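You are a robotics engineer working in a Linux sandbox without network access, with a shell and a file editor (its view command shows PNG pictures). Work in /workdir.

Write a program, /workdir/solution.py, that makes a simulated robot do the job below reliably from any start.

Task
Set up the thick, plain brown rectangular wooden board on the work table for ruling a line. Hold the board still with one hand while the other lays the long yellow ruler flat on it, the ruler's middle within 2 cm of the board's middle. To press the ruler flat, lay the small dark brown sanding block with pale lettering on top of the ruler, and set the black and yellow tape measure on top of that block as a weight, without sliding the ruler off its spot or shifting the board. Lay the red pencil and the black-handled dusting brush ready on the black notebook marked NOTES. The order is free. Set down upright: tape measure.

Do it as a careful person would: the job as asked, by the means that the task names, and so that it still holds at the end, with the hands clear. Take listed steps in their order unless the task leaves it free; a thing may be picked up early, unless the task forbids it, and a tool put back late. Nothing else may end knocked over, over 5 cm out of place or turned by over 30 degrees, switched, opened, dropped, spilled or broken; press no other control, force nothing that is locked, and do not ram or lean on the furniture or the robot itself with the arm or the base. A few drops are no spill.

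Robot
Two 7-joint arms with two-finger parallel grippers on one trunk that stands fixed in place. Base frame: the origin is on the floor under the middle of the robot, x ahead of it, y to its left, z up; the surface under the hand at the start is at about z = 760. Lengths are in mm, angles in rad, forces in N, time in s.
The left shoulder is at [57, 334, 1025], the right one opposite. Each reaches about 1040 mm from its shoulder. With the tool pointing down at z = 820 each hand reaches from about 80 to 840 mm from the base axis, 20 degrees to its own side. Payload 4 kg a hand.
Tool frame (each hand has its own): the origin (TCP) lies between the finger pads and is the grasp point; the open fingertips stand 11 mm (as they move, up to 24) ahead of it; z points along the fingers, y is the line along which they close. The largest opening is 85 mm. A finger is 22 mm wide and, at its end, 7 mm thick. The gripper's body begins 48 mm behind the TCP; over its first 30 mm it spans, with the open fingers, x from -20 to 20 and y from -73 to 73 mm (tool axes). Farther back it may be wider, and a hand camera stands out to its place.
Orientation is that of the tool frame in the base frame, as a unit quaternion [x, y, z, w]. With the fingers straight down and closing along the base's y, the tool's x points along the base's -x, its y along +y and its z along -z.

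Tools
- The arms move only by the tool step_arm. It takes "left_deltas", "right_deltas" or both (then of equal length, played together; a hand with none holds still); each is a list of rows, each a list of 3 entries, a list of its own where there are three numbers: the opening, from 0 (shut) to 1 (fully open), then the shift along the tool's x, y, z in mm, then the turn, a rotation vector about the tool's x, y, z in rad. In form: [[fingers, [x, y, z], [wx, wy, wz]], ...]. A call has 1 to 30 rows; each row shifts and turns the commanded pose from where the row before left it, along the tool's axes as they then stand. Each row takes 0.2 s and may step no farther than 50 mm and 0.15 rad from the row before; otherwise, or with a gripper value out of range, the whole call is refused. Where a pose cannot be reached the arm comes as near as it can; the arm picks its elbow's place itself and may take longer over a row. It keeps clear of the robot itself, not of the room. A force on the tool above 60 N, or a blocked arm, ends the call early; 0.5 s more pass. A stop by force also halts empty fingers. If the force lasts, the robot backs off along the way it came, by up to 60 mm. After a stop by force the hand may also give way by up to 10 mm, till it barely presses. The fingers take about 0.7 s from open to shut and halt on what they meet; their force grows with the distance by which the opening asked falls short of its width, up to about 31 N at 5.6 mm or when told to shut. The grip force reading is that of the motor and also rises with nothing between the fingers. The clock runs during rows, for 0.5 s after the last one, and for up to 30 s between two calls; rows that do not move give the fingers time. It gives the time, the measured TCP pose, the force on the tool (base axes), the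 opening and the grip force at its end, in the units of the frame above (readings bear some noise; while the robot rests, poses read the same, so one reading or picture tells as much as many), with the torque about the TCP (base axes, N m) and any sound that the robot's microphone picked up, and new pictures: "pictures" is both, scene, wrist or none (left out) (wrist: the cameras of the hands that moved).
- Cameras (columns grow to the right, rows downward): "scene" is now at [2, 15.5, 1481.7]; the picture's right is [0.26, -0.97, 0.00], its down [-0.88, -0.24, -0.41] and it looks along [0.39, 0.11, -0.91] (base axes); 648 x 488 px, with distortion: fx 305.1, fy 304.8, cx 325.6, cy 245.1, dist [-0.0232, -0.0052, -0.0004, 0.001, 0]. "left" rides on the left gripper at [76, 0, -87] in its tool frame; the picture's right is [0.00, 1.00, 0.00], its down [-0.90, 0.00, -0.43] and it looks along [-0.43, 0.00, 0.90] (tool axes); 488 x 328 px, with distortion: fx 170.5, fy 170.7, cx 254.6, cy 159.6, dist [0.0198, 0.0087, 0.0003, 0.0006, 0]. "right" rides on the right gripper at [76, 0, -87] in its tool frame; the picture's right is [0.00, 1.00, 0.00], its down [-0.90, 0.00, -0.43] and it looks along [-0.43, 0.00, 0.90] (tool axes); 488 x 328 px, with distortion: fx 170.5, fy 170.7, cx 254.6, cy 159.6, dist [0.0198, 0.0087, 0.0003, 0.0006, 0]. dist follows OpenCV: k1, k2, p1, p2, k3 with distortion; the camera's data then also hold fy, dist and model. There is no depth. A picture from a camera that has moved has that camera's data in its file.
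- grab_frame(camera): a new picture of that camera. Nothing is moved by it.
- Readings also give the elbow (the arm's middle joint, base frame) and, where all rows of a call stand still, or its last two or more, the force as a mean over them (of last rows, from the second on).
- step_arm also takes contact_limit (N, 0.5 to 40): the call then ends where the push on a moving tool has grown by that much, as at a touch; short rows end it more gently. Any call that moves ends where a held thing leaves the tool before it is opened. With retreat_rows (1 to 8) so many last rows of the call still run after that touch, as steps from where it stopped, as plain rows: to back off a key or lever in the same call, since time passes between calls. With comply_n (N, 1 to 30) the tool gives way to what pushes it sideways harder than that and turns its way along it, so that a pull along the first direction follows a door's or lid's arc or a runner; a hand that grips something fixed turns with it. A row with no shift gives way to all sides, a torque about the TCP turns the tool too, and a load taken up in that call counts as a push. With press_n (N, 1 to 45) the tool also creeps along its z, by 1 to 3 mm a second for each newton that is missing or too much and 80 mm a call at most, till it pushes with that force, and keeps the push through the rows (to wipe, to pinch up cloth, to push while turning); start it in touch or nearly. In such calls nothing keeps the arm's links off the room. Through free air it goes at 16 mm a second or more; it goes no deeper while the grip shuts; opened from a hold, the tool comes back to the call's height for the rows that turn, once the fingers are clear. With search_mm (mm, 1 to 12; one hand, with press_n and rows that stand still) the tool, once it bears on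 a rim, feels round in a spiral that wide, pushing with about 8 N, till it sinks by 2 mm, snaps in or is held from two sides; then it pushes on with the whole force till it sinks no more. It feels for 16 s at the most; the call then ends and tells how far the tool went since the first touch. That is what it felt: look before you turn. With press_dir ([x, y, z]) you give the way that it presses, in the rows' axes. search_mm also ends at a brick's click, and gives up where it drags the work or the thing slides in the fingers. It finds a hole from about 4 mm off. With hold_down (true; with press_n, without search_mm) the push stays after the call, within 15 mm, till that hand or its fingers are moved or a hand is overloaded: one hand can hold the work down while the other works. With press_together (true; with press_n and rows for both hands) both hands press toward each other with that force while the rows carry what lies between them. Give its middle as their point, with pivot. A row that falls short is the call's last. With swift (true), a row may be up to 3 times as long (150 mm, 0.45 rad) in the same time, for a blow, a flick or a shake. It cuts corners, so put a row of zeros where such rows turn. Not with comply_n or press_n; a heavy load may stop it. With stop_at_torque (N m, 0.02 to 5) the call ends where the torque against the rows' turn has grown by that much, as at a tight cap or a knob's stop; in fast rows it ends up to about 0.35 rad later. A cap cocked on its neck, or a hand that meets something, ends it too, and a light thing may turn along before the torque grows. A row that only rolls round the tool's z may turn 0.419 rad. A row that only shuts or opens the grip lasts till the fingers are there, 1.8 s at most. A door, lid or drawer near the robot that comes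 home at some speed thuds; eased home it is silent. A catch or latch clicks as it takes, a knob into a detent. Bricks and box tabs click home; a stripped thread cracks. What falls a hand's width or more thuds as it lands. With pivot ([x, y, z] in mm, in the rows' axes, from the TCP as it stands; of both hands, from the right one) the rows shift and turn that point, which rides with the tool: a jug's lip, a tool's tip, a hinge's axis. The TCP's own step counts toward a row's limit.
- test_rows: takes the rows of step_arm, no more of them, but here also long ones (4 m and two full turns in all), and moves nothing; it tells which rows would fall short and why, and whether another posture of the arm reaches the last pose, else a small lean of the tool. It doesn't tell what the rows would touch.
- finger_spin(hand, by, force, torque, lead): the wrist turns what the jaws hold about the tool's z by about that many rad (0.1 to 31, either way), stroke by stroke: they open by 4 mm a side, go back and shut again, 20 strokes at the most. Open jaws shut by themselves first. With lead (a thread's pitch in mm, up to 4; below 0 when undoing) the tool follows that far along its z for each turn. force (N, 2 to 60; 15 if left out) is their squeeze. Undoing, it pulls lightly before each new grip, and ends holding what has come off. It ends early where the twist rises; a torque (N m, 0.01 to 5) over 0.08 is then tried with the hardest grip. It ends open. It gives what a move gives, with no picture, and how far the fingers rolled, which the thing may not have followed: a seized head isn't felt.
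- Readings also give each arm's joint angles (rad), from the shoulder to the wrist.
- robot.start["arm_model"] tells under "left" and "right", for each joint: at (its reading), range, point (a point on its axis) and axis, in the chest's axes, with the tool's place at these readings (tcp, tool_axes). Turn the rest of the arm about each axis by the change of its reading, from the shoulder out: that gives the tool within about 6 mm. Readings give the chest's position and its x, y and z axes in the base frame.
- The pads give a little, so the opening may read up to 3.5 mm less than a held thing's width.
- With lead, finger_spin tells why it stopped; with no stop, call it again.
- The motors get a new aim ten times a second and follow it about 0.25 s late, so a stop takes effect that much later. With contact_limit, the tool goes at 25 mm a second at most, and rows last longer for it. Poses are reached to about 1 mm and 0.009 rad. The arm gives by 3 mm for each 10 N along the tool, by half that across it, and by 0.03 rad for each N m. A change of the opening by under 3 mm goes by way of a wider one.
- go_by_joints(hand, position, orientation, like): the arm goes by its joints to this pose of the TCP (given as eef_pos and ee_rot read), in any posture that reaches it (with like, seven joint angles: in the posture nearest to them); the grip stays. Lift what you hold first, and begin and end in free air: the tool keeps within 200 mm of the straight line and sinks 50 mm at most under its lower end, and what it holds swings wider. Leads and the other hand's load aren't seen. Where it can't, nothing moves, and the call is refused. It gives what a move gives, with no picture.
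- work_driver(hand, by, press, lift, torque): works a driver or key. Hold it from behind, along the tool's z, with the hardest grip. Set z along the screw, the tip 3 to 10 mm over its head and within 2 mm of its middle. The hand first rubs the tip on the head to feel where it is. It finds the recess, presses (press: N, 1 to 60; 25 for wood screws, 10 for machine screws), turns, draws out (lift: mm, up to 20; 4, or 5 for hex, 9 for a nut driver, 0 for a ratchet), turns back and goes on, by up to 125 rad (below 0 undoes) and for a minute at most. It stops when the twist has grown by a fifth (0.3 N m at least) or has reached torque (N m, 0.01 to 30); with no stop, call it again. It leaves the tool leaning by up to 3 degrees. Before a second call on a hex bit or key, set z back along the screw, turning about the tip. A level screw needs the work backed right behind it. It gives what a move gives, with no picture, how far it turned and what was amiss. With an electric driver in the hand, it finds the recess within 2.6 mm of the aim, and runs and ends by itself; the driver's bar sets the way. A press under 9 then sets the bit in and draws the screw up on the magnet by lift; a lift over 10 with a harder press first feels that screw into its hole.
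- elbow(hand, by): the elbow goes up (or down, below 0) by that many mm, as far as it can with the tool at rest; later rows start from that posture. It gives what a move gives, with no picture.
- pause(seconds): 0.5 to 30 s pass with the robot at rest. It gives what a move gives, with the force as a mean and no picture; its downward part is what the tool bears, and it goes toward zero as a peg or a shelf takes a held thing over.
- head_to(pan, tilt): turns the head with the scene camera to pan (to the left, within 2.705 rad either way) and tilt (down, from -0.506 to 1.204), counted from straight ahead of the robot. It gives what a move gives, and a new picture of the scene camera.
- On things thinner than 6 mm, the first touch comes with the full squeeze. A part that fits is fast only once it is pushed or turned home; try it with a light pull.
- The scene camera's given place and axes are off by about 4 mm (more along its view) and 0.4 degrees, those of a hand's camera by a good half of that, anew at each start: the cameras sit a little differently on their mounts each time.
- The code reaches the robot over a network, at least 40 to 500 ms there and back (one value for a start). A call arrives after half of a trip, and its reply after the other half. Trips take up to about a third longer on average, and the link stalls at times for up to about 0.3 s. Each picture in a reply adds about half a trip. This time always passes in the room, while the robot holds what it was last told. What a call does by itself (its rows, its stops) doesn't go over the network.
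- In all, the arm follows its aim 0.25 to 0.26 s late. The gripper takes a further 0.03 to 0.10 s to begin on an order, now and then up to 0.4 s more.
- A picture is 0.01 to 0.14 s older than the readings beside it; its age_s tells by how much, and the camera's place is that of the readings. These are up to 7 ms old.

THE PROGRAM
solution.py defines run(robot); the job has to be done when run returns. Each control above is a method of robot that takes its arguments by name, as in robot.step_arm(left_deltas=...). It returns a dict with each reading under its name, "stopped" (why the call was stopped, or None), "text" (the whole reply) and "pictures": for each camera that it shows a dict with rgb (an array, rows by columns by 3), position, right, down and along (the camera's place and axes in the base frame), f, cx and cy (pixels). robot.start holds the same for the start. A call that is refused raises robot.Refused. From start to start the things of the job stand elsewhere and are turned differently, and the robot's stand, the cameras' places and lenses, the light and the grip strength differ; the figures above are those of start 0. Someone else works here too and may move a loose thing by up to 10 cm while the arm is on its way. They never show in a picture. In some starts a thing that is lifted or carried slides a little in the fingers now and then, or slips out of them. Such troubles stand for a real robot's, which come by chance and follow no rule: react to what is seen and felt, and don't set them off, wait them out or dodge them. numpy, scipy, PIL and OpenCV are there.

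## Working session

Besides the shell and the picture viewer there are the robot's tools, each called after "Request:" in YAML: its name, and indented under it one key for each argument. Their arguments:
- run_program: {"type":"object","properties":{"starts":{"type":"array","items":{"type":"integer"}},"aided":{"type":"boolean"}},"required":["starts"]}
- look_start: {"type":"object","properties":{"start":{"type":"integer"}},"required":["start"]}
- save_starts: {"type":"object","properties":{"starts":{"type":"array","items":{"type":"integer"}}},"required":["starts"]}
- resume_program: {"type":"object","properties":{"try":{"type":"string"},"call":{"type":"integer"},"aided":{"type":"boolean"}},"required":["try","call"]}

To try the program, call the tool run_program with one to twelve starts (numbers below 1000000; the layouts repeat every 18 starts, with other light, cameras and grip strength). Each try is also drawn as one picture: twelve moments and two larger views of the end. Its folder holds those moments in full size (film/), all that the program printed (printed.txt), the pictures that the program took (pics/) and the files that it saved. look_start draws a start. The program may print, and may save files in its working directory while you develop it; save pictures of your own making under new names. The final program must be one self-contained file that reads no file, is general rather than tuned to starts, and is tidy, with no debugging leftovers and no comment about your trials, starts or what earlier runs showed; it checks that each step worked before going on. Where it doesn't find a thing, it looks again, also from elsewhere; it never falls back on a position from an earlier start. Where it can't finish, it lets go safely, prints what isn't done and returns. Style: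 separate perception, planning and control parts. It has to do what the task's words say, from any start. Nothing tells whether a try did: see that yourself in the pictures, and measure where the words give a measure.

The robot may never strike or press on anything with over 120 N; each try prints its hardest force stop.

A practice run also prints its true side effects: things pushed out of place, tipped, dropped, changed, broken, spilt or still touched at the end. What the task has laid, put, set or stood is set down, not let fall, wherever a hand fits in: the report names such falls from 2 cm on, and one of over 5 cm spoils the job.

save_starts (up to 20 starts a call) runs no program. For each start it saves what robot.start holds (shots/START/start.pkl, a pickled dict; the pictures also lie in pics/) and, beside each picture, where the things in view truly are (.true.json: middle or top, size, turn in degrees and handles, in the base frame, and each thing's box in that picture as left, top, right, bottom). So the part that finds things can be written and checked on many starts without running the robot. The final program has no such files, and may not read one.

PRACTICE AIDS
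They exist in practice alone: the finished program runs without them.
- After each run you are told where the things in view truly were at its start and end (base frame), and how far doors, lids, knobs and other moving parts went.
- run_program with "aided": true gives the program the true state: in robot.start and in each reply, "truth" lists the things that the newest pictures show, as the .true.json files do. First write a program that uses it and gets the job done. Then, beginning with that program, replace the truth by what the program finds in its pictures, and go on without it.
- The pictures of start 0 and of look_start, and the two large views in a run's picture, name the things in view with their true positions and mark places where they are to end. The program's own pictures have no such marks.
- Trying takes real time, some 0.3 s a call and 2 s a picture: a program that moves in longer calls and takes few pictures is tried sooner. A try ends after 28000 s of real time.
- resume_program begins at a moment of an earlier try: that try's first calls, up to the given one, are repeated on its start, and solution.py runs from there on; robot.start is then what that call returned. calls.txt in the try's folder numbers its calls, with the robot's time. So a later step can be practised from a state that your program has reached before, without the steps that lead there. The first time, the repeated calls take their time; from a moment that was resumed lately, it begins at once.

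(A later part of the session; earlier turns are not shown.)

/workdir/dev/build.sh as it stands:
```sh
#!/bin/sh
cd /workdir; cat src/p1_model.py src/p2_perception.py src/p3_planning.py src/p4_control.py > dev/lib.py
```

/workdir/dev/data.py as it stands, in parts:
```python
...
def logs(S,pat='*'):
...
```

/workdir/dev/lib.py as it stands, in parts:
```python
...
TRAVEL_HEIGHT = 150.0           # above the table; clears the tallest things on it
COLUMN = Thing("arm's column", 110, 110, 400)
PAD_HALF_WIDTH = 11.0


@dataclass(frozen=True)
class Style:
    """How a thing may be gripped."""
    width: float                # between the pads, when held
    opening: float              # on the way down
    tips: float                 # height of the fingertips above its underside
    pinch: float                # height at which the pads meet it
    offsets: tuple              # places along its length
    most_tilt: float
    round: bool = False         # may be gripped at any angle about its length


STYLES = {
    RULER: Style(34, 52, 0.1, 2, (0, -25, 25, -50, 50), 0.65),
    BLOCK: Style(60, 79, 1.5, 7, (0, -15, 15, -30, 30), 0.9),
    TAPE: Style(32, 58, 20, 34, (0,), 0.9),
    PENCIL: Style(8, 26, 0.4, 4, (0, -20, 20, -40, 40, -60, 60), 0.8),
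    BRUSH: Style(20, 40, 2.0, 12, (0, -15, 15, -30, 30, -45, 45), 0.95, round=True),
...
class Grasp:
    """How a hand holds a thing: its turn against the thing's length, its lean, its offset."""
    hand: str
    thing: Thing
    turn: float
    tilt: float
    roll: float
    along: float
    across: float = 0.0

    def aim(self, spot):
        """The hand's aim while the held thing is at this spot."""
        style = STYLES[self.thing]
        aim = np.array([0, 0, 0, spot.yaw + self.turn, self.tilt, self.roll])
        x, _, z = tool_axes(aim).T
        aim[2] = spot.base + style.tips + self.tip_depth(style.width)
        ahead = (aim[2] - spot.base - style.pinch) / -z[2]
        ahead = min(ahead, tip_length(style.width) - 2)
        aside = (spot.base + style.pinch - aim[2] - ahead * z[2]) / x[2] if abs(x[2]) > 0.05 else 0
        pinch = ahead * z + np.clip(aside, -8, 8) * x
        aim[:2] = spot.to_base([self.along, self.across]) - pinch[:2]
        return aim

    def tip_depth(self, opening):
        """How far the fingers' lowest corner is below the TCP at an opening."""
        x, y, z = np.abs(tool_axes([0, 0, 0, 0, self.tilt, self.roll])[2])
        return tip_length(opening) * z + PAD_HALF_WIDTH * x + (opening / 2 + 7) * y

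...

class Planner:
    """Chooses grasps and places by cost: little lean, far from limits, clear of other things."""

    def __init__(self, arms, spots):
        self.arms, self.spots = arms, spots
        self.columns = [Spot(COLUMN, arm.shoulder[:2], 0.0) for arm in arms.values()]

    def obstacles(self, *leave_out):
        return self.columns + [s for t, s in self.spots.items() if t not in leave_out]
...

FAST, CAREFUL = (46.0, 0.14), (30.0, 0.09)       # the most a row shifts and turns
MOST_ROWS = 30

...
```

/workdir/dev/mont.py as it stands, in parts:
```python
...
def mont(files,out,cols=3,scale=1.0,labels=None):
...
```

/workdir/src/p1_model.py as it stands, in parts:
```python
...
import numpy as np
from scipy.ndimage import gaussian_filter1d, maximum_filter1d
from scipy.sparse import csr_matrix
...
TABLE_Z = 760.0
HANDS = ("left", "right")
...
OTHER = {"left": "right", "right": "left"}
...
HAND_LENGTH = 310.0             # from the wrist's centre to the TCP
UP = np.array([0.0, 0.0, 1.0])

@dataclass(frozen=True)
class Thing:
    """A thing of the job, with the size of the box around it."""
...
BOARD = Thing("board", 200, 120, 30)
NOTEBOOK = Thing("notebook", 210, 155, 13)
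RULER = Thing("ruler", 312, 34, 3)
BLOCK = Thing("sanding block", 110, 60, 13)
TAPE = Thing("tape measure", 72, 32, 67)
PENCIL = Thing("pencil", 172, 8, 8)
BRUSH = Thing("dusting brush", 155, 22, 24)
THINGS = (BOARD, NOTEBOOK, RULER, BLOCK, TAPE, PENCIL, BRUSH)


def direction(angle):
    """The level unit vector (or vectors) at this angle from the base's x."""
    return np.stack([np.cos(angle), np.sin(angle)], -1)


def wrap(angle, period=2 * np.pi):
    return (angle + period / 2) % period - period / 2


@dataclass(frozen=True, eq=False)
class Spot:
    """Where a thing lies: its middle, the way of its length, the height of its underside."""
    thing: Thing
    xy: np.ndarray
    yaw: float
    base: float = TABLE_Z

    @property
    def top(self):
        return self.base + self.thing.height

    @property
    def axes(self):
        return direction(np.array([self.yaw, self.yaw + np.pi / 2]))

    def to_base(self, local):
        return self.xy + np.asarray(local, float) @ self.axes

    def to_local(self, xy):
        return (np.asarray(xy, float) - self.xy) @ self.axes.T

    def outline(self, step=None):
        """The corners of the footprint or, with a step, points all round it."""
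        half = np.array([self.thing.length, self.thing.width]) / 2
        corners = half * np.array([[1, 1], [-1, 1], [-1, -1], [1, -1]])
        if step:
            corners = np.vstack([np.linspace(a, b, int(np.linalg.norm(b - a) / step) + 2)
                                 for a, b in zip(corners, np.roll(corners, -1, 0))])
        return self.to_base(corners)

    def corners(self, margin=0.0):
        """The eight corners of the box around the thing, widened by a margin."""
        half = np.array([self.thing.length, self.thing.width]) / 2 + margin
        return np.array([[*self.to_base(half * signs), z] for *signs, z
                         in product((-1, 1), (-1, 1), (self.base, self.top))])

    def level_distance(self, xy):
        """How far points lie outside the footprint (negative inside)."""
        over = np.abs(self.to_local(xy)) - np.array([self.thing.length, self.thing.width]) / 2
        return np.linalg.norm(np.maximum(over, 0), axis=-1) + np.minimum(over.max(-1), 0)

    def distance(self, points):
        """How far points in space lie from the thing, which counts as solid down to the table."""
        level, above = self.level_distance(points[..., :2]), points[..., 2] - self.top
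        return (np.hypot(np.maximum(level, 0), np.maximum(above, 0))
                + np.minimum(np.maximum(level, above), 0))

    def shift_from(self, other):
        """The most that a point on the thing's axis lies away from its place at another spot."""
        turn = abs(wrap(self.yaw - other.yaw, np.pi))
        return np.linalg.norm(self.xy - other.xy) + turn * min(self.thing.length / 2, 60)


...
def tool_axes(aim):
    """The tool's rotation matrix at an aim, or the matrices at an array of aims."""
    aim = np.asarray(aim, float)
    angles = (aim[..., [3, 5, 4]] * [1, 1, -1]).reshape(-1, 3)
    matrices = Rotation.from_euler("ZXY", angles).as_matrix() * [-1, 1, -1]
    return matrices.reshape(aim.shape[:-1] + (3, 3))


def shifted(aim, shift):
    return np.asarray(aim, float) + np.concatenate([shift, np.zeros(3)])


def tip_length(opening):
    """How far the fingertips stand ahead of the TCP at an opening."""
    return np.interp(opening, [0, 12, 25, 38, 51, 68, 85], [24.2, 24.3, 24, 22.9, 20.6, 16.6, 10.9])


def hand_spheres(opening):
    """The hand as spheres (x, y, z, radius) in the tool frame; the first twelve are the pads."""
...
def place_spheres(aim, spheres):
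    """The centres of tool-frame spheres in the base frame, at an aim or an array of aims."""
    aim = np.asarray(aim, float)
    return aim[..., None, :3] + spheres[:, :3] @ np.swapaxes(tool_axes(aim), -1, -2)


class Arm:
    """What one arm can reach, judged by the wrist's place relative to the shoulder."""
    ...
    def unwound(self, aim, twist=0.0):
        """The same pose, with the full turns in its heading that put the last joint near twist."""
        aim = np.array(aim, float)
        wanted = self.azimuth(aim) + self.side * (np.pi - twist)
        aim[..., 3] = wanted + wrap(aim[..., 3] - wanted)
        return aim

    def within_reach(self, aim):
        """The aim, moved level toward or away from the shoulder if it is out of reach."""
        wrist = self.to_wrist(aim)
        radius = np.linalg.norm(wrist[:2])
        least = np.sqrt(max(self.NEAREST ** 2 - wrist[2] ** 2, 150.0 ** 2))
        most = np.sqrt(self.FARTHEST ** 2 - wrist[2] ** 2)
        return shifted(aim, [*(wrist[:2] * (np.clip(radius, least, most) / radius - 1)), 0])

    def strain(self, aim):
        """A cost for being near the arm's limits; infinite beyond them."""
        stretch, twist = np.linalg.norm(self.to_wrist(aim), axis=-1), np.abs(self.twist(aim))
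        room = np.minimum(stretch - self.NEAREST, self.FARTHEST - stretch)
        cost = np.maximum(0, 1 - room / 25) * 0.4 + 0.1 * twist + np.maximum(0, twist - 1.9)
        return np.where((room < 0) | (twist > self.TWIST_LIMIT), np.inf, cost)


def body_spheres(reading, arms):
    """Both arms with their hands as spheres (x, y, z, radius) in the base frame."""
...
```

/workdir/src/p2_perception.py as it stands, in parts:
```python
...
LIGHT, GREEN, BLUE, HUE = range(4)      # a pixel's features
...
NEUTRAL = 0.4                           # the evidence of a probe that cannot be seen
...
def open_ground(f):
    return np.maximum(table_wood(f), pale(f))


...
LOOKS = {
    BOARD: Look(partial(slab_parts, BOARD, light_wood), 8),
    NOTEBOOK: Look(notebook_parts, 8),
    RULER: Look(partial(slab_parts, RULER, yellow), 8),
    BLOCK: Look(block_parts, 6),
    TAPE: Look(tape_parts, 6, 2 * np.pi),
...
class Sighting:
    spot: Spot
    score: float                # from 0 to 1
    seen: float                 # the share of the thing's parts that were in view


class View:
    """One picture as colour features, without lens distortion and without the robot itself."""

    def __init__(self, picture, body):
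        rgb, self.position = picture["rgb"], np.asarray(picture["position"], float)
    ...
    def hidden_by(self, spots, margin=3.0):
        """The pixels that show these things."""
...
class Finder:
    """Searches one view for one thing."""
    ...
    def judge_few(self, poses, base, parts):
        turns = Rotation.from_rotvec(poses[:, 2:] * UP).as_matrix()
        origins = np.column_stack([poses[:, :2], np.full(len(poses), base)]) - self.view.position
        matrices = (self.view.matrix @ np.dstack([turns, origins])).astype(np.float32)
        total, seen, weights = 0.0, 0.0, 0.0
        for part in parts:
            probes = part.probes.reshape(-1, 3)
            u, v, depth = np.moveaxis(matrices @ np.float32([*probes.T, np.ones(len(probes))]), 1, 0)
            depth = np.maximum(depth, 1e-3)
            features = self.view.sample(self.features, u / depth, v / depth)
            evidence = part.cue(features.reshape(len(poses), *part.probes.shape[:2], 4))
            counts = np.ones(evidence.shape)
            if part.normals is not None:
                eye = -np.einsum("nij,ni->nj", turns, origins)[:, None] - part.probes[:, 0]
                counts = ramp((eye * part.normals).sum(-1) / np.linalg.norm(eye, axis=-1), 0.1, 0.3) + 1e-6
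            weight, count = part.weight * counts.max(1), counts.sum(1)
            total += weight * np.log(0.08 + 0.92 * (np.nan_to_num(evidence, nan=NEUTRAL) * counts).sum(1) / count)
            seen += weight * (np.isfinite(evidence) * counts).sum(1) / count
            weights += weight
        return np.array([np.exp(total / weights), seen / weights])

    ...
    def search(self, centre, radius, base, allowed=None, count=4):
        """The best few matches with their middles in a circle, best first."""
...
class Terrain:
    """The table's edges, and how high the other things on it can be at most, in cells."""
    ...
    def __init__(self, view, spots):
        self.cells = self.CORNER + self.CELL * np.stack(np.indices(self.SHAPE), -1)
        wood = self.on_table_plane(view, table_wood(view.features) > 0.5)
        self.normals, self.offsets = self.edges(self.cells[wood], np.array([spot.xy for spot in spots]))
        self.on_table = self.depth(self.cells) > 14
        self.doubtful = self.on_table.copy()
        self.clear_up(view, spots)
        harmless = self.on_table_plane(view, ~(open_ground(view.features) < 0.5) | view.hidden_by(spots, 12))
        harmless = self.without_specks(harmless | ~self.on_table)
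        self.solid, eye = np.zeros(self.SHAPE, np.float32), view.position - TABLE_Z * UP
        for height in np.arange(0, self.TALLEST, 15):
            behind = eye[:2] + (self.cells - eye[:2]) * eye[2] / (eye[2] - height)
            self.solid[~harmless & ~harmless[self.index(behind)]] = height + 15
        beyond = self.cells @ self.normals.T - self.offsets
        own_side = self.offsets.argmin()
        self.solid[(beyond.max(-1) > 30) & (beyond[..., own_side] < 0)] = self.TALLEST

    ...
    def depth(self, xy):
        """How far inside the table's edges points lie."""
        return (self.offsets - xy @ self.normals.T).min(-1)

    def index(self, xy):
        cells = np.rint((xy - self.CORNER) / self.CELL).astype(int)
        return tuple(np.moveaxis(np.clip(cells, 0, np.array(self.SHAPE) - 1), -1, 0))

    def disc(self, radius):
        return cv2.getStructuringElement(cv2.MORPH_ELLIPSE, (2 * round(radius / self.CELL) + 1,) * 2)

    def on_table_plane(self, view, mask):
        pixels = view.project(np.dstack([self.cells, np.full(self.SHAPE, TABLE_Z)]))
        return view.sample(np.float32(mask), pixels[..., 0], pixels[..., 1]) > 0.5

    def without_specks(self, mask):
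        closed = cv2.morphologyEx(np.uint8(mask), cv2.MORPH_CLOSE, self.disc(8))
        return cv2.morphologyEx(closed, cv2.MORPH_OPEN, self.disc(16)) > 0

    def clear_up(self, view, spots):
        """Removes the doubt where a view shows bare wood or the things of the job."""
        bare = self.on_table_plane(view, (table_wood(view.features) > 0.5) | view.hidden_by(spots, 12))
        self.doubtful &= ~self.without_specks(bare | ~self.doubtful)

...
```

View /workdir/view/a.png

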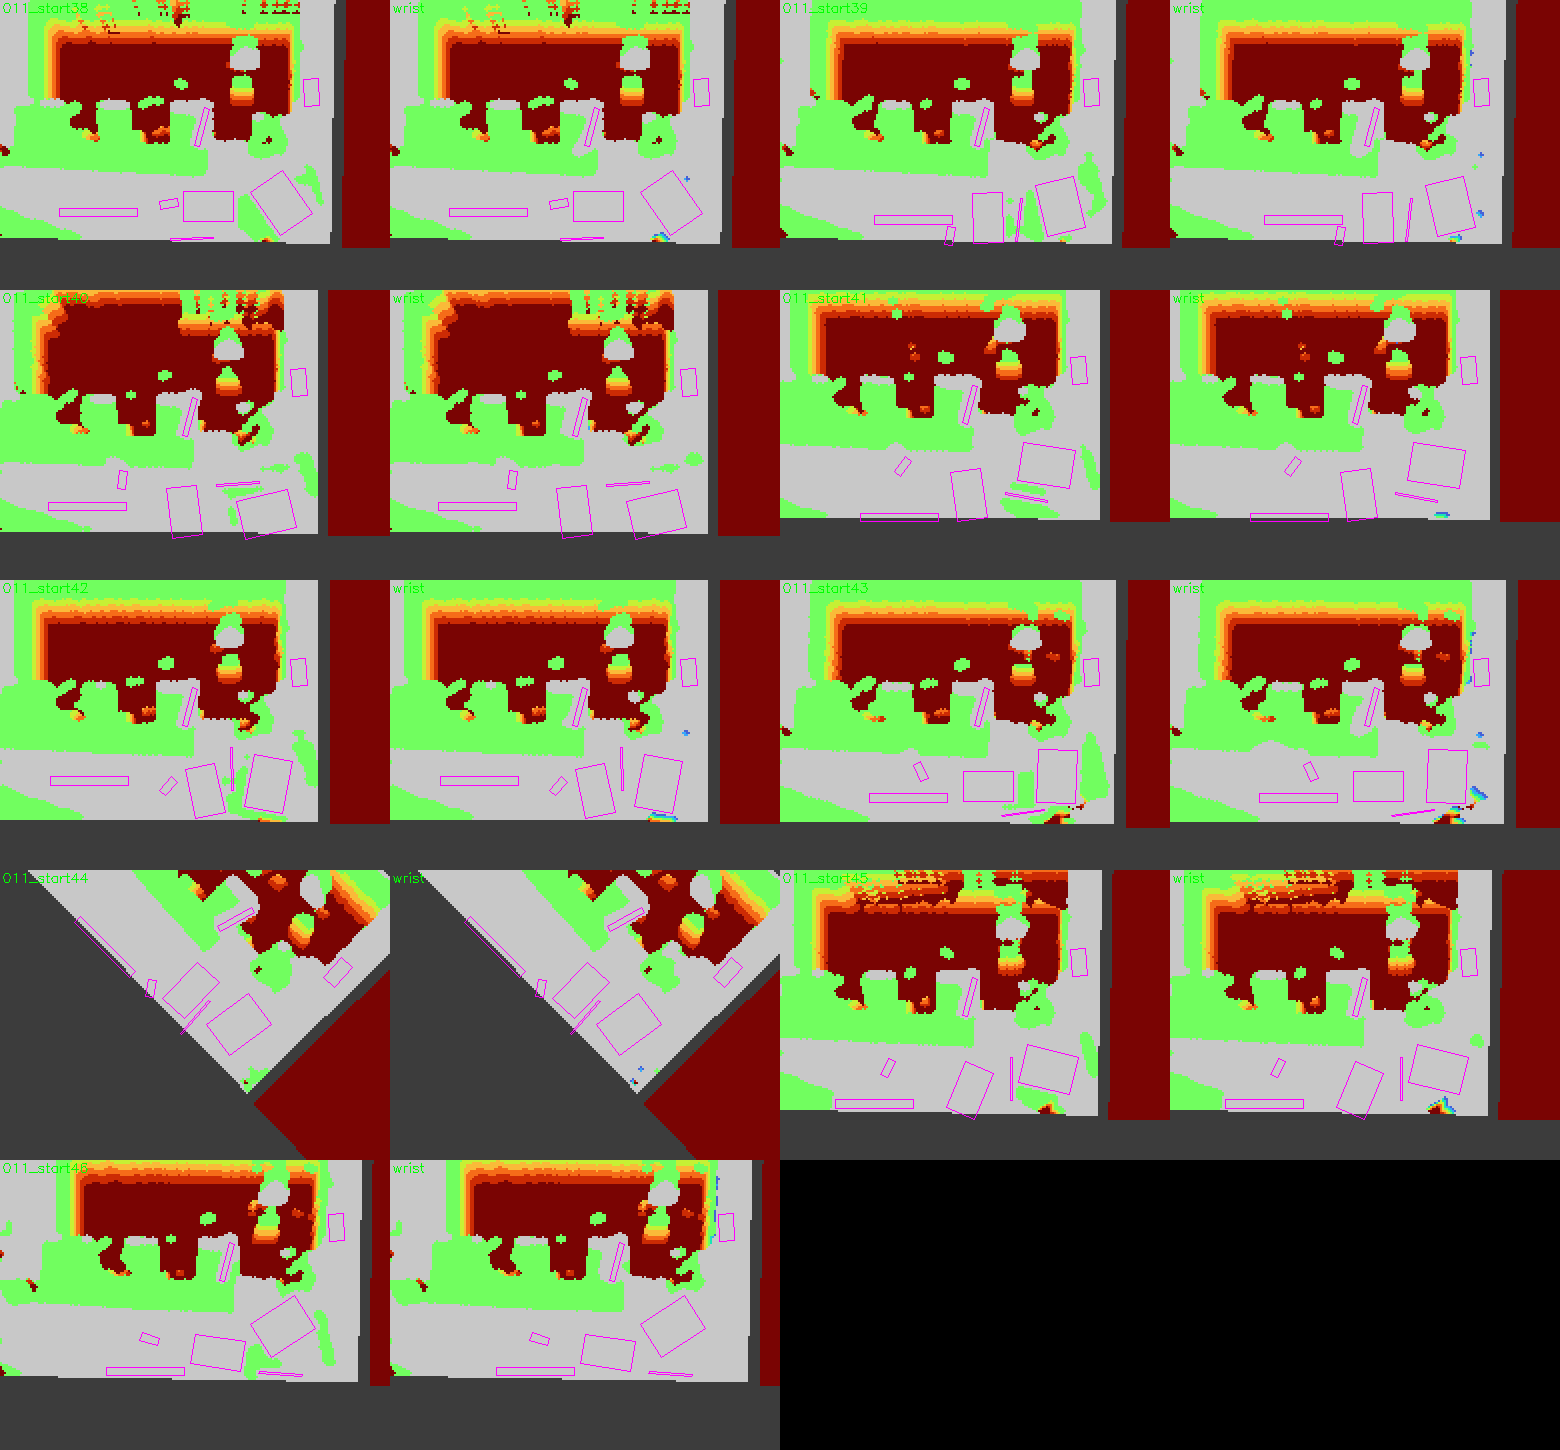

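```bash
cd /workdir && python3 - <<'E'
p='src/p1_model.py'; s=open(p).read()
s=s.replace('''THINGS = (BOARD, NOTEBOOK, RULER, BLOCK, TAPE, PENCIL, BRUSH)
''','''THINGS = (BOARD, NOTEBOOK, RULER, BLOCK, TAPE, PENCIL, BRUSH)
GOES_ON = {PENCIL: NOTEBOOK, BRUSH: NOTEBOOK, RULER: BOARD, BLOCK: RULER, TAPE: BLOCK}   # in working order


def foundation(thing):
    """The thing at the bottom of the pile to which a thing belongs."""
    return foundation(GOES_ON[thing]) if thing in GOES_ON else thing
''')
s=s.replace('''    def shift_from(self, other):''','''    def carried(self, before, after):
        """This spot, taken along by a thing that went from one spot to another."""
        return replace(self, xy=after.to_base(before.to_local(self.xy)), yaw=self.yaw + after.yaw - before.yaw,
                       base=self.base + after.base - before.base)

    def shift_from(self, other):''')
open(p,'w').write(s)

p='src/p2_perception.py'; s=open(p).read()
s=s.replace('''    seen: float                 # the share of the thing's parts that were in view
''','''    seen: float                 # the share of the thing's parts that were in view

    @property
    def fit(self):
        """The score of the parts that were in view."""
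        return (self.score / merit(NEUTRAL) ** (1 - self.seen)) ** (1 / max(self.seen, 0.1))
''')
s=s.replace('''@dataclass(frozen=True)
class Sighting:''','''def merit(evidence):
    """A part's factor in a score; a part that does not match lowers it without wiping it out."""
    return 0.08 + 0.92 * evidence


@dataclass(frozen=True)
class Sighting:''')
s=s.replace("np.log(0.08 + 0.92 * (np.nan_to_num(evidence, nan=NEUTRAL) * counts).sum(1) / count)","np.log(merit((np.nan_to_num(evidence, nan=NEUTRAL) * counts).sum(1) / count))")
s=s.replace('''        harmless = self.on_table_plane(view, ~(open_ground(view.features) < 0.5) | view.hidden_by(spots, 12))
        harmless = self.without_specks(harmless | ~self.on_table)
''','''        reddish = (view.features[..., GREEN] < 0.8) & (view.features[..., LIGHT] > -0.6)
        cluttered = (open_ground(view.features) < 0.5) & ~reddish & ~view.hidden_by(spots, 12)
        harmless = self.without_specks(~self.on_table_plane(view, cluttered) | ~self.on_table)
''')
s+='''

TOP_COLOURS = {BOARD: light_wood, NOTEBOOK: grey, RULER: yellow, BLOCK: dark_wood}   # of what can bear things


class Scene:
    """Where the things of the job are believed to lie, kept up to date from views."""
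    NEARBY = 150.0              # how far from its last spot a thing is looked for first

    def __init__(self):
        self.spots = {}
        self.refuted = []       # spots at which a close look did not show the thing

    def others(self, thing):
        return [spot for other, spot in self.spots.items() if other is not thing]

    def riders(self, thing):
        """The things that lie on a thing or on each other above it, lowest first."""
        own = self.spots.get(thing)
        above = [spot for spot in self.others(thing) if own and spot.base > own.top - 1
                 and own.level_distance(spot.outline(step=10)).min() < 0]
        return [spot.thing for spot in sorted(above, key=lambda spot: spot.base)]

    def supports(self, thing):
        """The spots of the things on which a thing could lie."""
        riders = self.riders(thing)
        return [spot for spot in self.others(thing)
                if thing in GOES_ON and spot.thing in TOP_COLOURS and spot.thing not in riders]

    def level(self, thing, xy):
        """The height at which a thing would lie with its middle at these points."""
        level = np.full(np.shape(xy)[:-1], TABLE_Z)
        for support in self.supports(thing):
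            level = np.where(support.level_distance(xy) < 0, np.maximum(level, support.top), level)
        return level

    def sightings(self, view, thing, centre, radius, held=()):
        """The places in a circle where a view may show a thing, on the table or on other things."""
        supports, found = self.supports(thing), []
        for support in [None, *supports]:
            base = support.top if support else TABLE_Z
            pile = [s for s in supports if support and s.top <= base and s.level_distance(support.xy) < 0]
            hiding = [s for s in self.others(thing) if s.top > base + thing.height] + list(held)
            finder = Finder(view, thing, hiding, [open_ground] + [TOP_COLOURS[s.thing] for s in pile])
            found += finder.search(centre, radius, base, lambda xy: self.level(thing, xy) == base)
        return found

    def settle(self, spot):
        """Takes a spot as a thing's new one; what lies on the thing goes along."""
        old = self.spots.get(spot.thing)
        if old:
            spot = replace(spot, yaw=old.yaw + wrap(spot.yaw - old.yaw, LOOKS[spot.thing].period))
            for rider in self.riders(spot.thing):
                self.spots[rider] = self.spots[rider].carried(old, spot)
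        self.spots[spot.thing] = spot

    def nearby(self, view, thing, held=()):
        """The best sighting of a thing at or near its last spot."""
        old = self.spots[thing]
        return max(self.sightings(view, thing, old.xy, self.NEARBY, held),
                   key=lambda sighting: sighting.score - sighting.spot.shift_from(old) / 5000)

    def anywhere(self, view, thing):
        """The best sighting of a thing within the hands' reach; refuted spots count for less."""
        def worth(sighting):
            return sighting.score - 0.12 * sum(spot.thing is thing and spot.level_distance(sighting.spot.xy) < 25
                                               for spot in self.refuted)
        best = max(self.sightings(view, thing, np.array([450.0, 50.0]), 800), key=worth)
        return replace(best, score=worth(best))
'''
open(p,'w').write(s)

p='src/p3_planning.py'; s=open(p).read()
head=s[:s.index('class Planner:')]
head=head.replace("RULER: Style(34, 52, 0.1, 2, (0, -25, 25, -50, 50), 0.65),","RULER: Style(34, 44, -2.0, 2, (0, -20, 20), 0.65, clearance=24, pace=SLOW),")
head=head.replace('''    round: bool = False         # may be gripped at any angle about its length
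''','''    round: bool = False         # may be gripped at any angle about its length
    clearance: float = 17.0     # under it while it is carried
    pace: tuple = CAREFUL
''').replace('"""How a thing may be gripped."""','"""How a thing may be gripped and carried."""')
head=head.replace("PAD_HALF_WIDTH = 11.0\n","PAD_HALF_WIDTH = 11.0\nFAST, CAREFUL, SLOW = (46.0, 0.14), (26.0, 0.08), (15.0, 0.04)      # the most a row shifts and turns\n")
body='''@dataclass(frozen=True, eq=False)
class Transfer:
    """A way to take a thing elsewhere."""
    cost: float
    grasp: Grasp
    target: Spot
    hold: np.ndarray = None     # the aim at which the other hand presses on the board meanwhile


def sphere_gaps(centres, radii, others):
    """The least gap between each of some sets of spheres and a set of others (x, y, z, radius)."""
    apart = np.linalg.norm(centres[..., None, :] - others[:, :3], axis=-1)
    return (apart - radii[:, None] - others[:, 3]).min((-2, -1), initial=np.inf)


class Planner:
    """Chooses grasps and places by cost: little lean, far from limits, clear of other things."""

    def __init__(self, arms, scene, terrain):
        self.arms, self.scene, self.spots, self.terrain = arms, scene, scene.spots, terrain
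        self.columns = [Spot(COLUMN, arm.shoulder[:2], 0.0) for arm in arms.values()]
        self.failed = []        # grasps that did not work

    def obstacles(self, *leave_out):
        return self.columns + [spot for thing, spot in self.spots.items() if thing not in leave_out]

    def in_place(self, thing):
        """Whether a thing lies where the job wants it, with some room for the error of seeing."""
        spot, below = self.spots.get(thing), self.spots.get(GOES_ON[thing])
        if not spot or not below or abs(spot.base - below.top) > 1:
            return False
        along, across = np.abs(below.to_local(spot.xy))
        leeway = 4 * bool(self.scene.riders(thing))
        if thing is RULER:
            return np.hypot(along, across) < 12 + leeway
        if thing is BLOCK:
            return along < 45 and across < 9 + leeway and self.in_place(RULER)
        if thing is TAPE:
            return along < 25 and across < 13 and self.in_place(BLOCK)
        return below.level_distance(spot.xy) < -18 and below.level_distance(spot.outline()).max() < 22

    def aim_costs(self, hand, aims, opening, obstacles):
        """The cost of each aim: the arm's strain, and the hand's nearness to things."""
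        aims = np.asarray(aims, float)
        costs = self.arms[hand].strain(aims)
        able = np.isfinite(costs)
        if able.any():
            spheres = hand_spheres(opening)
            centres = place_spheres(aims[able], spheres)
            gaps = np.min([spot.distance(centres) for spot in obstacles], 0) - spheres[:, 3]
            heights = centres[..., 2] - spheres[:, 3] - TABLE_Z
            sunk = np.maximum(0, self.terrain.solid[self.terrain.index(centres[..., :2])] - heights)
            costs[able] += (np.maximum(0, 10 - gaps.min(1)) ** 2 / 25 + sunk[:, 12:].mean(1) / 30
                            + np.maximum(0, 28 - heights[:, 12:].min(1)) ** 2 / 100)
        return costs

    def grasp_options(self, spot):
        """The feasible grasps of a thing with their costs, cheapest first."""
        style, options = STYLES[spot.thing], []
        tilts = [t for t in np.arange(-12, 7) * 0.08 if abs(t) <= style.most_tilt]
        rolls = (0, -0.15, 0.15, -0.3, 0.3) if style.round else (0,)
        for hand in HANDS:
            grasps = [Grasp(hand, spot.thing, *values) for values in product((0, np.pi), tilts, rolls, style.offsets)]
            costs = self.aim_costs(hand, [g.aim(spot) for g in grasps], style.opening, self.obstacles(spot.thing))
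            options += [(cost + 1.5 * abs(g.tilt) + 5 * abs(g.roll) + abs(g.along) / 30
                         + 0.4 * sum(g.resembles(other) for other in self.failed), g)
                        for cost, g in zip(costs, grasps) if np.isfinite(cost)]
        return sorted(options, key=lambda option: option[0])

    def place_options(self, grasp, spot, targets):
        """The feasible ones of the (cost, spot) targets for a thing held at a spot, cheapest first."""
        if not targets:
            return []
        arm = self.arms[grasp.hand]
        below = [thing for thing, other in self.spots.items() if other.top <= targets[0][1].base + 1]
        aims = np.array([grasp.aim(target) for _, target in targets])
        costs = self.aim_costs(grasp.hand, aims, STYLES[grasp.thing].opening, self.obstacles(grasp.thing, *below))
        costs += np.abs(arm.unwound(aims)[:, 3] - arm.unwound(grasp.aim(spot))[3]) * grasp.thing.length / 700
        options = [(cost + extra, target) for cost, (extra, target) in zip(costs, targets) if np.isfinite(cost)]
        return sorted(options, key=lambda option: option[0])

    def transfers(self, thing, targets, count=8):
        """The best ways to take a thing to one of the targets, cheapest first."""
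        spot, best = self.spots[thing], []
        for pick_cost, grasp in self.grasp_options(spot):
            if len(best) >= count and pick_cost > best[count - 1].cost:
                break
            best += [Transfer(pick_cost + place_cost, grasp, target)
                     for place_cost, target in self.place_options(grasp, spot, targets)[:2]]
            best.sort(key=lambda transfer: transfer.cost)
        return best[:count]

    def crowding(self, spot, room, *leave_out):
        """A cost for a thing lying nearer than room to others that stand higher than its base."""
        outline = np.vstack([spot.outline(step=10), spot.xy])
        gaps = [other.level_distance(outline).min() for other in self.obstacles(spot.thing, *leave_out)
                if other.top > spot.base + 1]
        gap = min(gaps, default=np.inf)
        return 3 * max(0, 1 - gap / room) ** 2 + (50 if gap < 6 else 0)

    def targets(self, thing):
        """The spots at which the job would have a thing, with their costs."""
        below, targets = self.spots[GOES_ON[thing]], []
        for turn in np.arange(24) * np.pi / 12:
            spot, askew = Spot(thing, below.xy, below.yaw + turn, below.top), abs(wrap(turn, np.pi))
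            if below.thing is not NOTEBOOK:
                targets.append((1.5 * askew + self.crowding(spot, 60), spot))
                continue
            for across in (-45, -27, 0, 27, 45):        # leaves room for a second thing
                beside = replace(spot, xy=spot.to_base([0, across]))
                overhang = max(0, below.level_distance(beside.outline()).max() + 8)
                targets.append((overhang / 6 + askew / 2 + abs(abs(across) - 27) / 25 + self.crowding(beside, 35), beside))
        return targets

    def parking(self, thing):
        """Spots on the bare table where a thing is out of the way, best near where it belongs."""
        home, targets = self.spots[foundation(thing)], []
        free = (self.terrain.heights() == 0) & (self.terrain.depth(self.terrain.cells) > 35)
        for *offset, yaw in product(*[np.arange(-450, 451, 50)] * 2, np.arange(8) * np.pi / 4):
            spot = Spot(thing, home.xy + offset, yaw)
            if free[self.terrain.index(spot.outline(step=20))].all():
                targets.append((np.hypot(*offset) / 200 + 3 * self.crowding(spot, 90), spot))
        return sorted(targets, key=lambda target: target[0])[:150]

    def with_hold(self, transfer):
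        """The transfer, with the best aims at which the free hand can press on the board meanwhile."""
        board, grasp, hand = self.spots[BOARD], transfer.grasp, OTHER[transfer.grasp.hand]
        rulers = [self.spots[RULER], transfer.target]
        points = board.to_base(list(product((-80, -55, -28, 0, 28, 55, 80), (-43, -22, 0, 22, 43))))
        points = points[(np.minimum(*(ruler.level_distance(points) for ruler in rulers)) > 20)
                        & (self.terrain.depth(points) > 20)]
        leans = [(0, 0)] + [pair for a in (-0.6, -0.45, -0.3, 0.3, 0.45, 0.6) for pair in ((a, 0), (0, a))]
        aims = np.array([[*xy, board.top, heading, *lean] for xy, heading, lean
                         in product(points, np.arange(12) * np.pi / 6, leans)]).reshape(-1, 6)
        if not len(aims):
            return []
        axes = tool_axes(aims)
        aims[:, :3] -= tip_length(0) * axes[:, :, 2]
        aims[:, 2] += PAD_HALF_WIDTH * np.abs(axes[:, 2, 0]) + 7 * np.abs(axes[:, 2, 1])
        lifted = [replace(ruler, base=ruler.base + 45) for ruler in rulers]
        costs = self.aim_costs(hand, aims, 0, self.obstacles(BOARD, RULER) + lifted)
        aims, costs = aims[costs < 6], costs[costs < 6]
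        own, laying = hand_spheres(0)[8:], hand_spheres(STYLES[RULER].opening)[8:]
        centres, gaps = place_spheres(aims, own), np.full(len(aims), np.inf)
        for ruler, height in product(rulers, (0, 60, 120, 180)):
            others = np.column_stack([place_spheres(shifted(grasp.aim(ruler), height * UP), laying), laying[:, 3]])
            gaps = np.minimum(gaps, sphere_gaps(centres, own[:, 3], others))
        wrists = aims[:, :2] - HAND_LENGTH * tool_axes(aims)[:, :2, 2]
        on_own_side = self.arms[hand].side * (wrists[:, 1] - board.xy[1])
        in_the_way = (aims[:, :2] - board.xy) @ (rulers[0].xy - board.xy) / (np.linalg.norm(rulers[0].xy - board.xy) + 50)
        costs += (np.maximum(0, 55 - gaps) ** 2 / 300 + np.abs(aims[:, 4]) + 1.5 * np.abs(aims[:, 5])
                  + np.maximum(0, 60 - on_own_side) / 50 + in_the_way / 150)
        return [replace(transfer, cost=transfer.cost + costs[i], hold=aims[i])
                for i in np.argsort(costs)[:3] if gaps[i] > 15]

    def plans(self, thing):
        """The ways to bring a thing to its place, cheapest first."""
        transfers = self.transfers(thing, self.targets(thing))
        if thing is RULER:
            transfers = [held for transfer in transfers for held in self.with_hold(transfer)]
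        return sorted(transfers, key=lambda transfer: transfer.cost)

    def overlook(self, hand, aim, spot):
        """An aim above another from which the hand's camera sees a spot and its surroundings."""
        z = tool_axes(aim)[:, 2]
        rise = max(TABLE_Z + TRAVEL_HEIGHT - spot.base, 120, 0.58 * spot.thing.length)
        return self.arms[hand].within_reach(shifted(aim, z * rise / z[2]))

    def rest_aim(self, hand):
        """Where a hand waits, clear of the work and of the head's view of it."""
        arm = self.arms[hand]
        azimuth = arm.side * 1.0
        return arm.unwound([*(arm.shoulder[:2] + 330 * direction(azimuth)), TABLE_Z + 290, azimuth + np.pi, 0, 0])

    def route(self, hand, start, goal):
        """Waypoints for an empty hand: up over all things, across and down, all within reach."""
        arm = self.arms[hand]
        goal = arm.unwound(goal)
        ends = [shifted(aim, max(0, TABLE_Z + TRAVEL_HEIGHT + 24 - aim[2]) * UP) for aim in (start, goal)]
        return [arm.within_reach(aim) for aim in np.linspace(*ends, 9)] + [goal]


class LowPath:
    """Finds a way for a held thing that stays just above the table, so that a slip does no harm."""
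    GRID, TURN_STEP, ROOM = 20.0, 0.2, 260.0    # of the search, and how far it looks to the sides
    MARGIN, WIDE_MARGIN = 10.0, 34.0            # that must be kept, and that is kept if possible

    def __init__(self, planner, grasp, start, target, holder=None):
        self.arm, self.terrain, self.style = planner.arms[grasp.hand], planner.terrain, STYLES[grasp.thing]
        self.start, self.goal, self.holder = np.array(start), self.arm.unwound(grasp.aim(target)), holder
        self.lever = max(grasp.thing.length / 2, 80)
        self.lowest = self.goal[2] - target.base + TABLE_Z + self.style.clearance
        outline = np.vstack([target.xy, target.outline(step=20)])
        underside = np.column_stack([outline, np.full(len(outline), target.base)]) - self.goal[:3]
        self.probes = np.vstack([np.column_stack([underside @ tool_axes(self.goal), np.zeros(len(outline))]),
                                 hand_spheres(self.style.width)])       # the first is the thing's middle
        heights = self.terrain.heights()
        for aim in (self.start, self.goal):
            self.clear_around(heights, aim)
        for spot in planner.obstacles(grasp.thing):
            covered = spot.level_distance(self.terrain.cells) < self.terrain.CELL / 2
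            heights[covered] = np.maximum(heights[covered], spot.top - TABLE_Z)
        self.reaches = np.ceil(self.probes[:, 3] / self.terrain.CELL).astype(int)
        self.maps = {margin: np.array([cv2.dilate(heights, self.terrain.disc(reach * self.terrain.CELL + margin))
                                       for reach in range(self.reaches.max() + 1)])
                     for margin in (self.MARGIN, self.WIDE_MARGIN)}

    def clear_around(self, heights, aim):
        """Caps the terrain's bounds where the hand and its thing are known to fit."""
        for centre, radius in zip(place_spheres(aim, self.probes), self.probes[:, 3]):
            under = np.linalg.norm(self.terrain.cells - centre[:2], axis=-1) < radius + self.MARGIN + 18
            heights[under] = np.minimum(heights[under], max(0, centre[2] - radius - TABLE_Z))

    def aims_at(self, states, margin):
        """The lowest aims at states (x, y, heading) at which all is clear by a margin."""
        aims = np.tile(self.goal, (len(states), 1))
        aims[:, [0, 1, 3]], aims[:, 2] = states, 0
        centres = place_spheres(aims, self.probes)
        ground = self.maps[margin][(self.reaches, *self.terrain.index(centres[..., :2]))]
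        aims[:, 2] = TABLE_Z + self.style.clearance + (ground + self.probes[:, 3] - centres[..., 2]).max(1)
        return aims

    def costs(self, states):
        """For each state the cost of a millimetre of way, and the hand's height."""
        aims, wide = (self.aims_at(states, margin) for margin in (self.MARGIN, self.WIDE_MARGIN))
        centres = place_spheres(aims, self.probes)
        inside = self.terrain.depth(centres[:, 0, :2])
        costs = (1 + np.maximum(0, aims[:, 2] - self.lowest) / 14 + (wide[:, 2] - aims[:, 2]) / 50
                 + np.clip(75 - inside, 0, None) ** 2 / 500 + np.minimum(2 * self.arm.strain(aims), 500))
        if self.holder is not None:
            close = np.linalg.norm(aims[:, :2] - self.holder[0, :2], axis=1) < 330
            gaps = sphere_gaps(np.float32(centres[close]), self.probes[:, 3], np.float32(self.holder))
            costs[close] += np.maximum(0, 30 - gaps) ** 2 / 30
        return costs, aims[:, 2]

    def cheapest_states(self):
        """The cheapest way through a grid of states, from the start to the goal."""
        start, goal = self.start[[0, 1, 3]], self.goal[[0, 1, 3]]
        axes = [start[i] + self.GRID * np.arange((min(0, goal[i] - start[i]) - self.ROOM) // self.GRID,
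                                                 (max(0, goal[i] - start[i]) + self.ROOM) // self.GRID) for i in (0, 1)]
        axes.append(np.linspace(start[2], goal[2], int(abs(goal[2] - start[2]) / self.TURN_STEP) + 2))
        states = np.stack(np.meshgrid(*axes, indexing="ij"), -1)
        numbers, states = np.arange(states.size // 3).reshape(states.shape[:3]), states.reshape(-1, 3)
        costs, heights = np.concatenate([self.costs(states[i:i + 1500]) for i in range(0, len(states), 1500)], 1)
        pairs = []
        for step in product((-1, 0, 1), (-1, 0, 1), (0, 1)):
            here, there = ([slice(max(0, sign * s), n + min(0, sign * s)) for s, n in zip(step, numbers.shape)]
                           for sign in (-1, 1))
            pairs.append([numbers[tuple(here)].ravel(), numbers[tuple(there)].ravel()])
        a, b = np.concatenate(pairs, 1)
        scale = np.array([1, 1, self.lever])
        weights = (np.linalg.norm((states[a] - states[b]) * scale, axis=1) * (costs[a] + costs[b]) / 2
                   + np.abs(heights[a] - heights[b]) + 1e-3)
        first, last = (np.linalg.norm((states - end) * scale, axis=1).argmin() for end in (start, goal))
        _, before = dijkstra(csr_matrix((weights, (a, b))), indices=first, return_predecessors=True)
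        way = [last]
        while before[way[-1]] >= 0:
            way.append(before[way[-1]])
        return np.vstack([start, states[way[-2:0:-1]], goal])

    def waypoints(self):
        """Aims straight up from the start, smoothly across, and down to just above the goal."""
        states = self.cheapest_states()
        marks = np.append(0, np.cumsum(np.linalg.norm(np.diff(states, axis=0) * [1, 1, self.lever], axis=1) + 1e-6))
        at = np.linspace(0, marks[-1], int(marks[-1] / 5) + 2)
        states = np.column_stack([np.interp(at, marks, column) for column in states.T])
        states = gaussian_filter1d(np.pad(states, ((12, 12), (0, 0)), "reflect", reflect_type="odd"), 3, axis=0)[12:-12]
        aims = self.aims_at(states, self.MARGIN)
        aims[:, 2] = (aims[:, 2] - 0.7 * np.maximum(0, np.abs(at[:, None] - at) - 8)).max(1)
        return [*aims, shifted(self.goal, self.style.clearance * UP)]
'''
head=head.replace('''    def tip_depth(self, opening):''','''    def resembles(self, other):
        return ((self.hand, self.thing, self.turn, self.along) == (other.hand, other.thing, other.turn, other.along)
                and abs(self.tilt - other.tilt) < 0.2)

    def tip_depth(self, opening):''').replace("    across: float = 0.0\n","").replace("[self.along, self.across]","[self.along, 0]")
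open(p,'w').write(head+body)
E
sed -i 's/from scipy.ndimage import gaussian_filter1d, maximum_filter1d/from scipy.ndimage import gaussian_filter1d/' src/p1_model.py
python3 - <<'E'
p='/workdir/src/p4_control.py'; s=open(p).read()
s=s.replace("FAST, CAREFUL = (46.0, 0.14), (30.0, 0.09)       # the most a row shifts and turns\n","")
open(p,'w').write(s)
E
dev/build.sh
cat > dev/ev_path.py <<'E'
import sys,time; sys.path[:0]=['/workdir/dev']
import lib as S, numpy as np, cv2
from data import *; from mont import mont
from ev_terrain import draw
ims=[]
for L in logs(S,sys.argv[1]):
    arms={h:S.Arm(h,L[0]['r']) for h in S.HANDS}
    e=next(e for e in L if e['tag']=='survey'); v=S.View(e['r']['pictures']['scene'],S.body_spheres(e['r'],arms))
    sc=S.Scene(); sc.spots.update(e['spots']); T=S.Terrain(v,e['spots'].values())
    for x in L:
        if x['tag']=='hover' and x['thing'] in (S.PENCIL,S.NOTEBOOK,S.BLOCK,S.BRUSH): T.clear_up(S.View(list(x['r']['pictures'].values())[0],S.body_spheres(x['r'],arms)),x['spots'].values())
    P=S.Planner(arms,sc,T); K=5
    H=T.heights(); im=np.full(H.shape+(3,),60,np.uint8); im[T.on_table]=220; im[H>0]=np.uint8(190-H[H>0,None]*[0.9,0.9,0.4])
    im=cv2.resize(im,None,fx=K,fy=K,interpolation=cv2.INTER_NEAREST)
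    px=lambda xy:((np.asarray(xy)-T.CORNER)[...,::-1]/T.CELL*K+K/2).astype(np.int32)
    for q in sc.spots.values(): cv2.polylines(im,[px(q.outline())],True,(0,0,0))
    line=e['run']
    for th in S.GOES_ON:
        t0=time.process_time(); tr=P.plans(th)[0]; t1=time.process_time(); g=tr.grasp; a=arms[g.hand].unwound(g.aim(sc.spots[th])); holder=None
        if tr.hold is not None:
            sp=S.hand_spheres(0); holder=np.column_stack([S.place_spheres(tr.hold,sp),sp[:,3]])
            for c in holder[[0,20,21,22,23,27]]: cv2.circle(im,px(c[:2]).tolist(),int(c[3]/8*K),(200,0,200))
        W=np.array(S.LowPath(P,g,a,tr.target,holder).waypoints()); t2=time.process_time()
        sp=[g.spot(w) for w in W]
        for i,q in enumerate(sp):
            col=cv2.applyColorMap(np.uint8([[np.clip((q.base-760)*2,0,255)]]),cv2.COLORMAP_TURBO)[0,0].tolist()
            cv2.circle(im,px(q.xy).tolist(),2,col,-1)
            if th is S.RULER and i%14==0: cv2.line(im,*px(q.to_base([[-156,0],[156,0]])).tolist(),col)
        cv2.polylines(im,[px(tr.target.outline())],True,(0,120,0))
        line+=f" | {th.name[:4]} {g.hand[0]} c{tr.cost:.1f} h{max(q.base for q in sp)-760:.0f} {t1-t0:.1f}+{t2-t1:.1f}s"
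        sc.spots[th]=tr.target
    print(line); ims.append(im[180:760,310:1060][::-1,::-1].copy())
mont(ims,'/workdir/view/a.png',3,0.85)
E
python3 dev/ev_path.py '011*'
```

```text
011_start38 | penc r c0.3 h47 0.2+0.4s | dust l c0.4 h77 0.5+0.4s | rule l c2.6 h93 2.6+0.7s | sand r c0.4 h54 0.1+0.4s | tape r c0.2 h63 0.1+0.3s
011_start39 | penc r c0.2 h30 0.2+0.3s | dust l c0.3 h77 0.5+0.3s | rule l c2.0 h91 1.4+1.0s | sand r c0.3 h77 0.1+0.3s | tape r c0.3 h63 0.1+0.2s
011_start40 | penc l c0.1 h30 0.2+0.3s | dust l c0.4 h77 0.5+0.4s | rule l c1.6 h91 1.4+1.0s | sand r c0.4 h77 0.1+0.3s | tape l c0.1 h63 0.0+0.3s
011_start41 | penc r c0.2 h30 0.2+0.2s | dust l c0.4 h77 0.4+0.3s | rule l c1.8 h91 1.2+0.8s | sand r c0.6 h54 0.0+0.2s | tape l c0.2 h63 0.0+0.2s
011_start42 | penc r c0.2 h30 0.2+0.2s | dust l c0.2 h77 0.4+0.2s | rule l c1.6 h92 1.3+0.8s | sand r c0.4 h54 0.0+0.3s | tape l c0.2 h63 0.0+0.2s
011_start43 | penc l c0.5 h30 0.2+0.3s | dust l c0.2 h77 0.3+0.2s | rule l c1.0 h55 1.2+0.3s | sand r c0.5 h77 0.1+0.4s | tape l c0.3 h63 0.0+0.3s
011_start44 | penc l c2.1 h30 0.1+0.2s | dust l c5.9 h69 0.2+0.2s | rule l c1.9 h91 0.5+0.9s | sand r c1.9 h54 0.2+0.3s | tape l c0.0 h63 0.0+0.2s
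011_start45 | penc r c1.1 h30 0.4+0.3s | dust l c0.4 h77 0.4+0.4s | rule l c2.6 h91 1.1+0.9s | sand r c0.4 h77 0.0+0.3s | tape l c0.2 h63 0.0+0.2s
011_start46 | penc l c0.2 h30 0.2+0.2s | dust l c0.6 h77 0.3+0.3s | rule r c1.8 h55 1.3+0.4s | sand r c1.0 h50 0.1+0.5s | tape l c0.3 h63 0.0+0.2s
```

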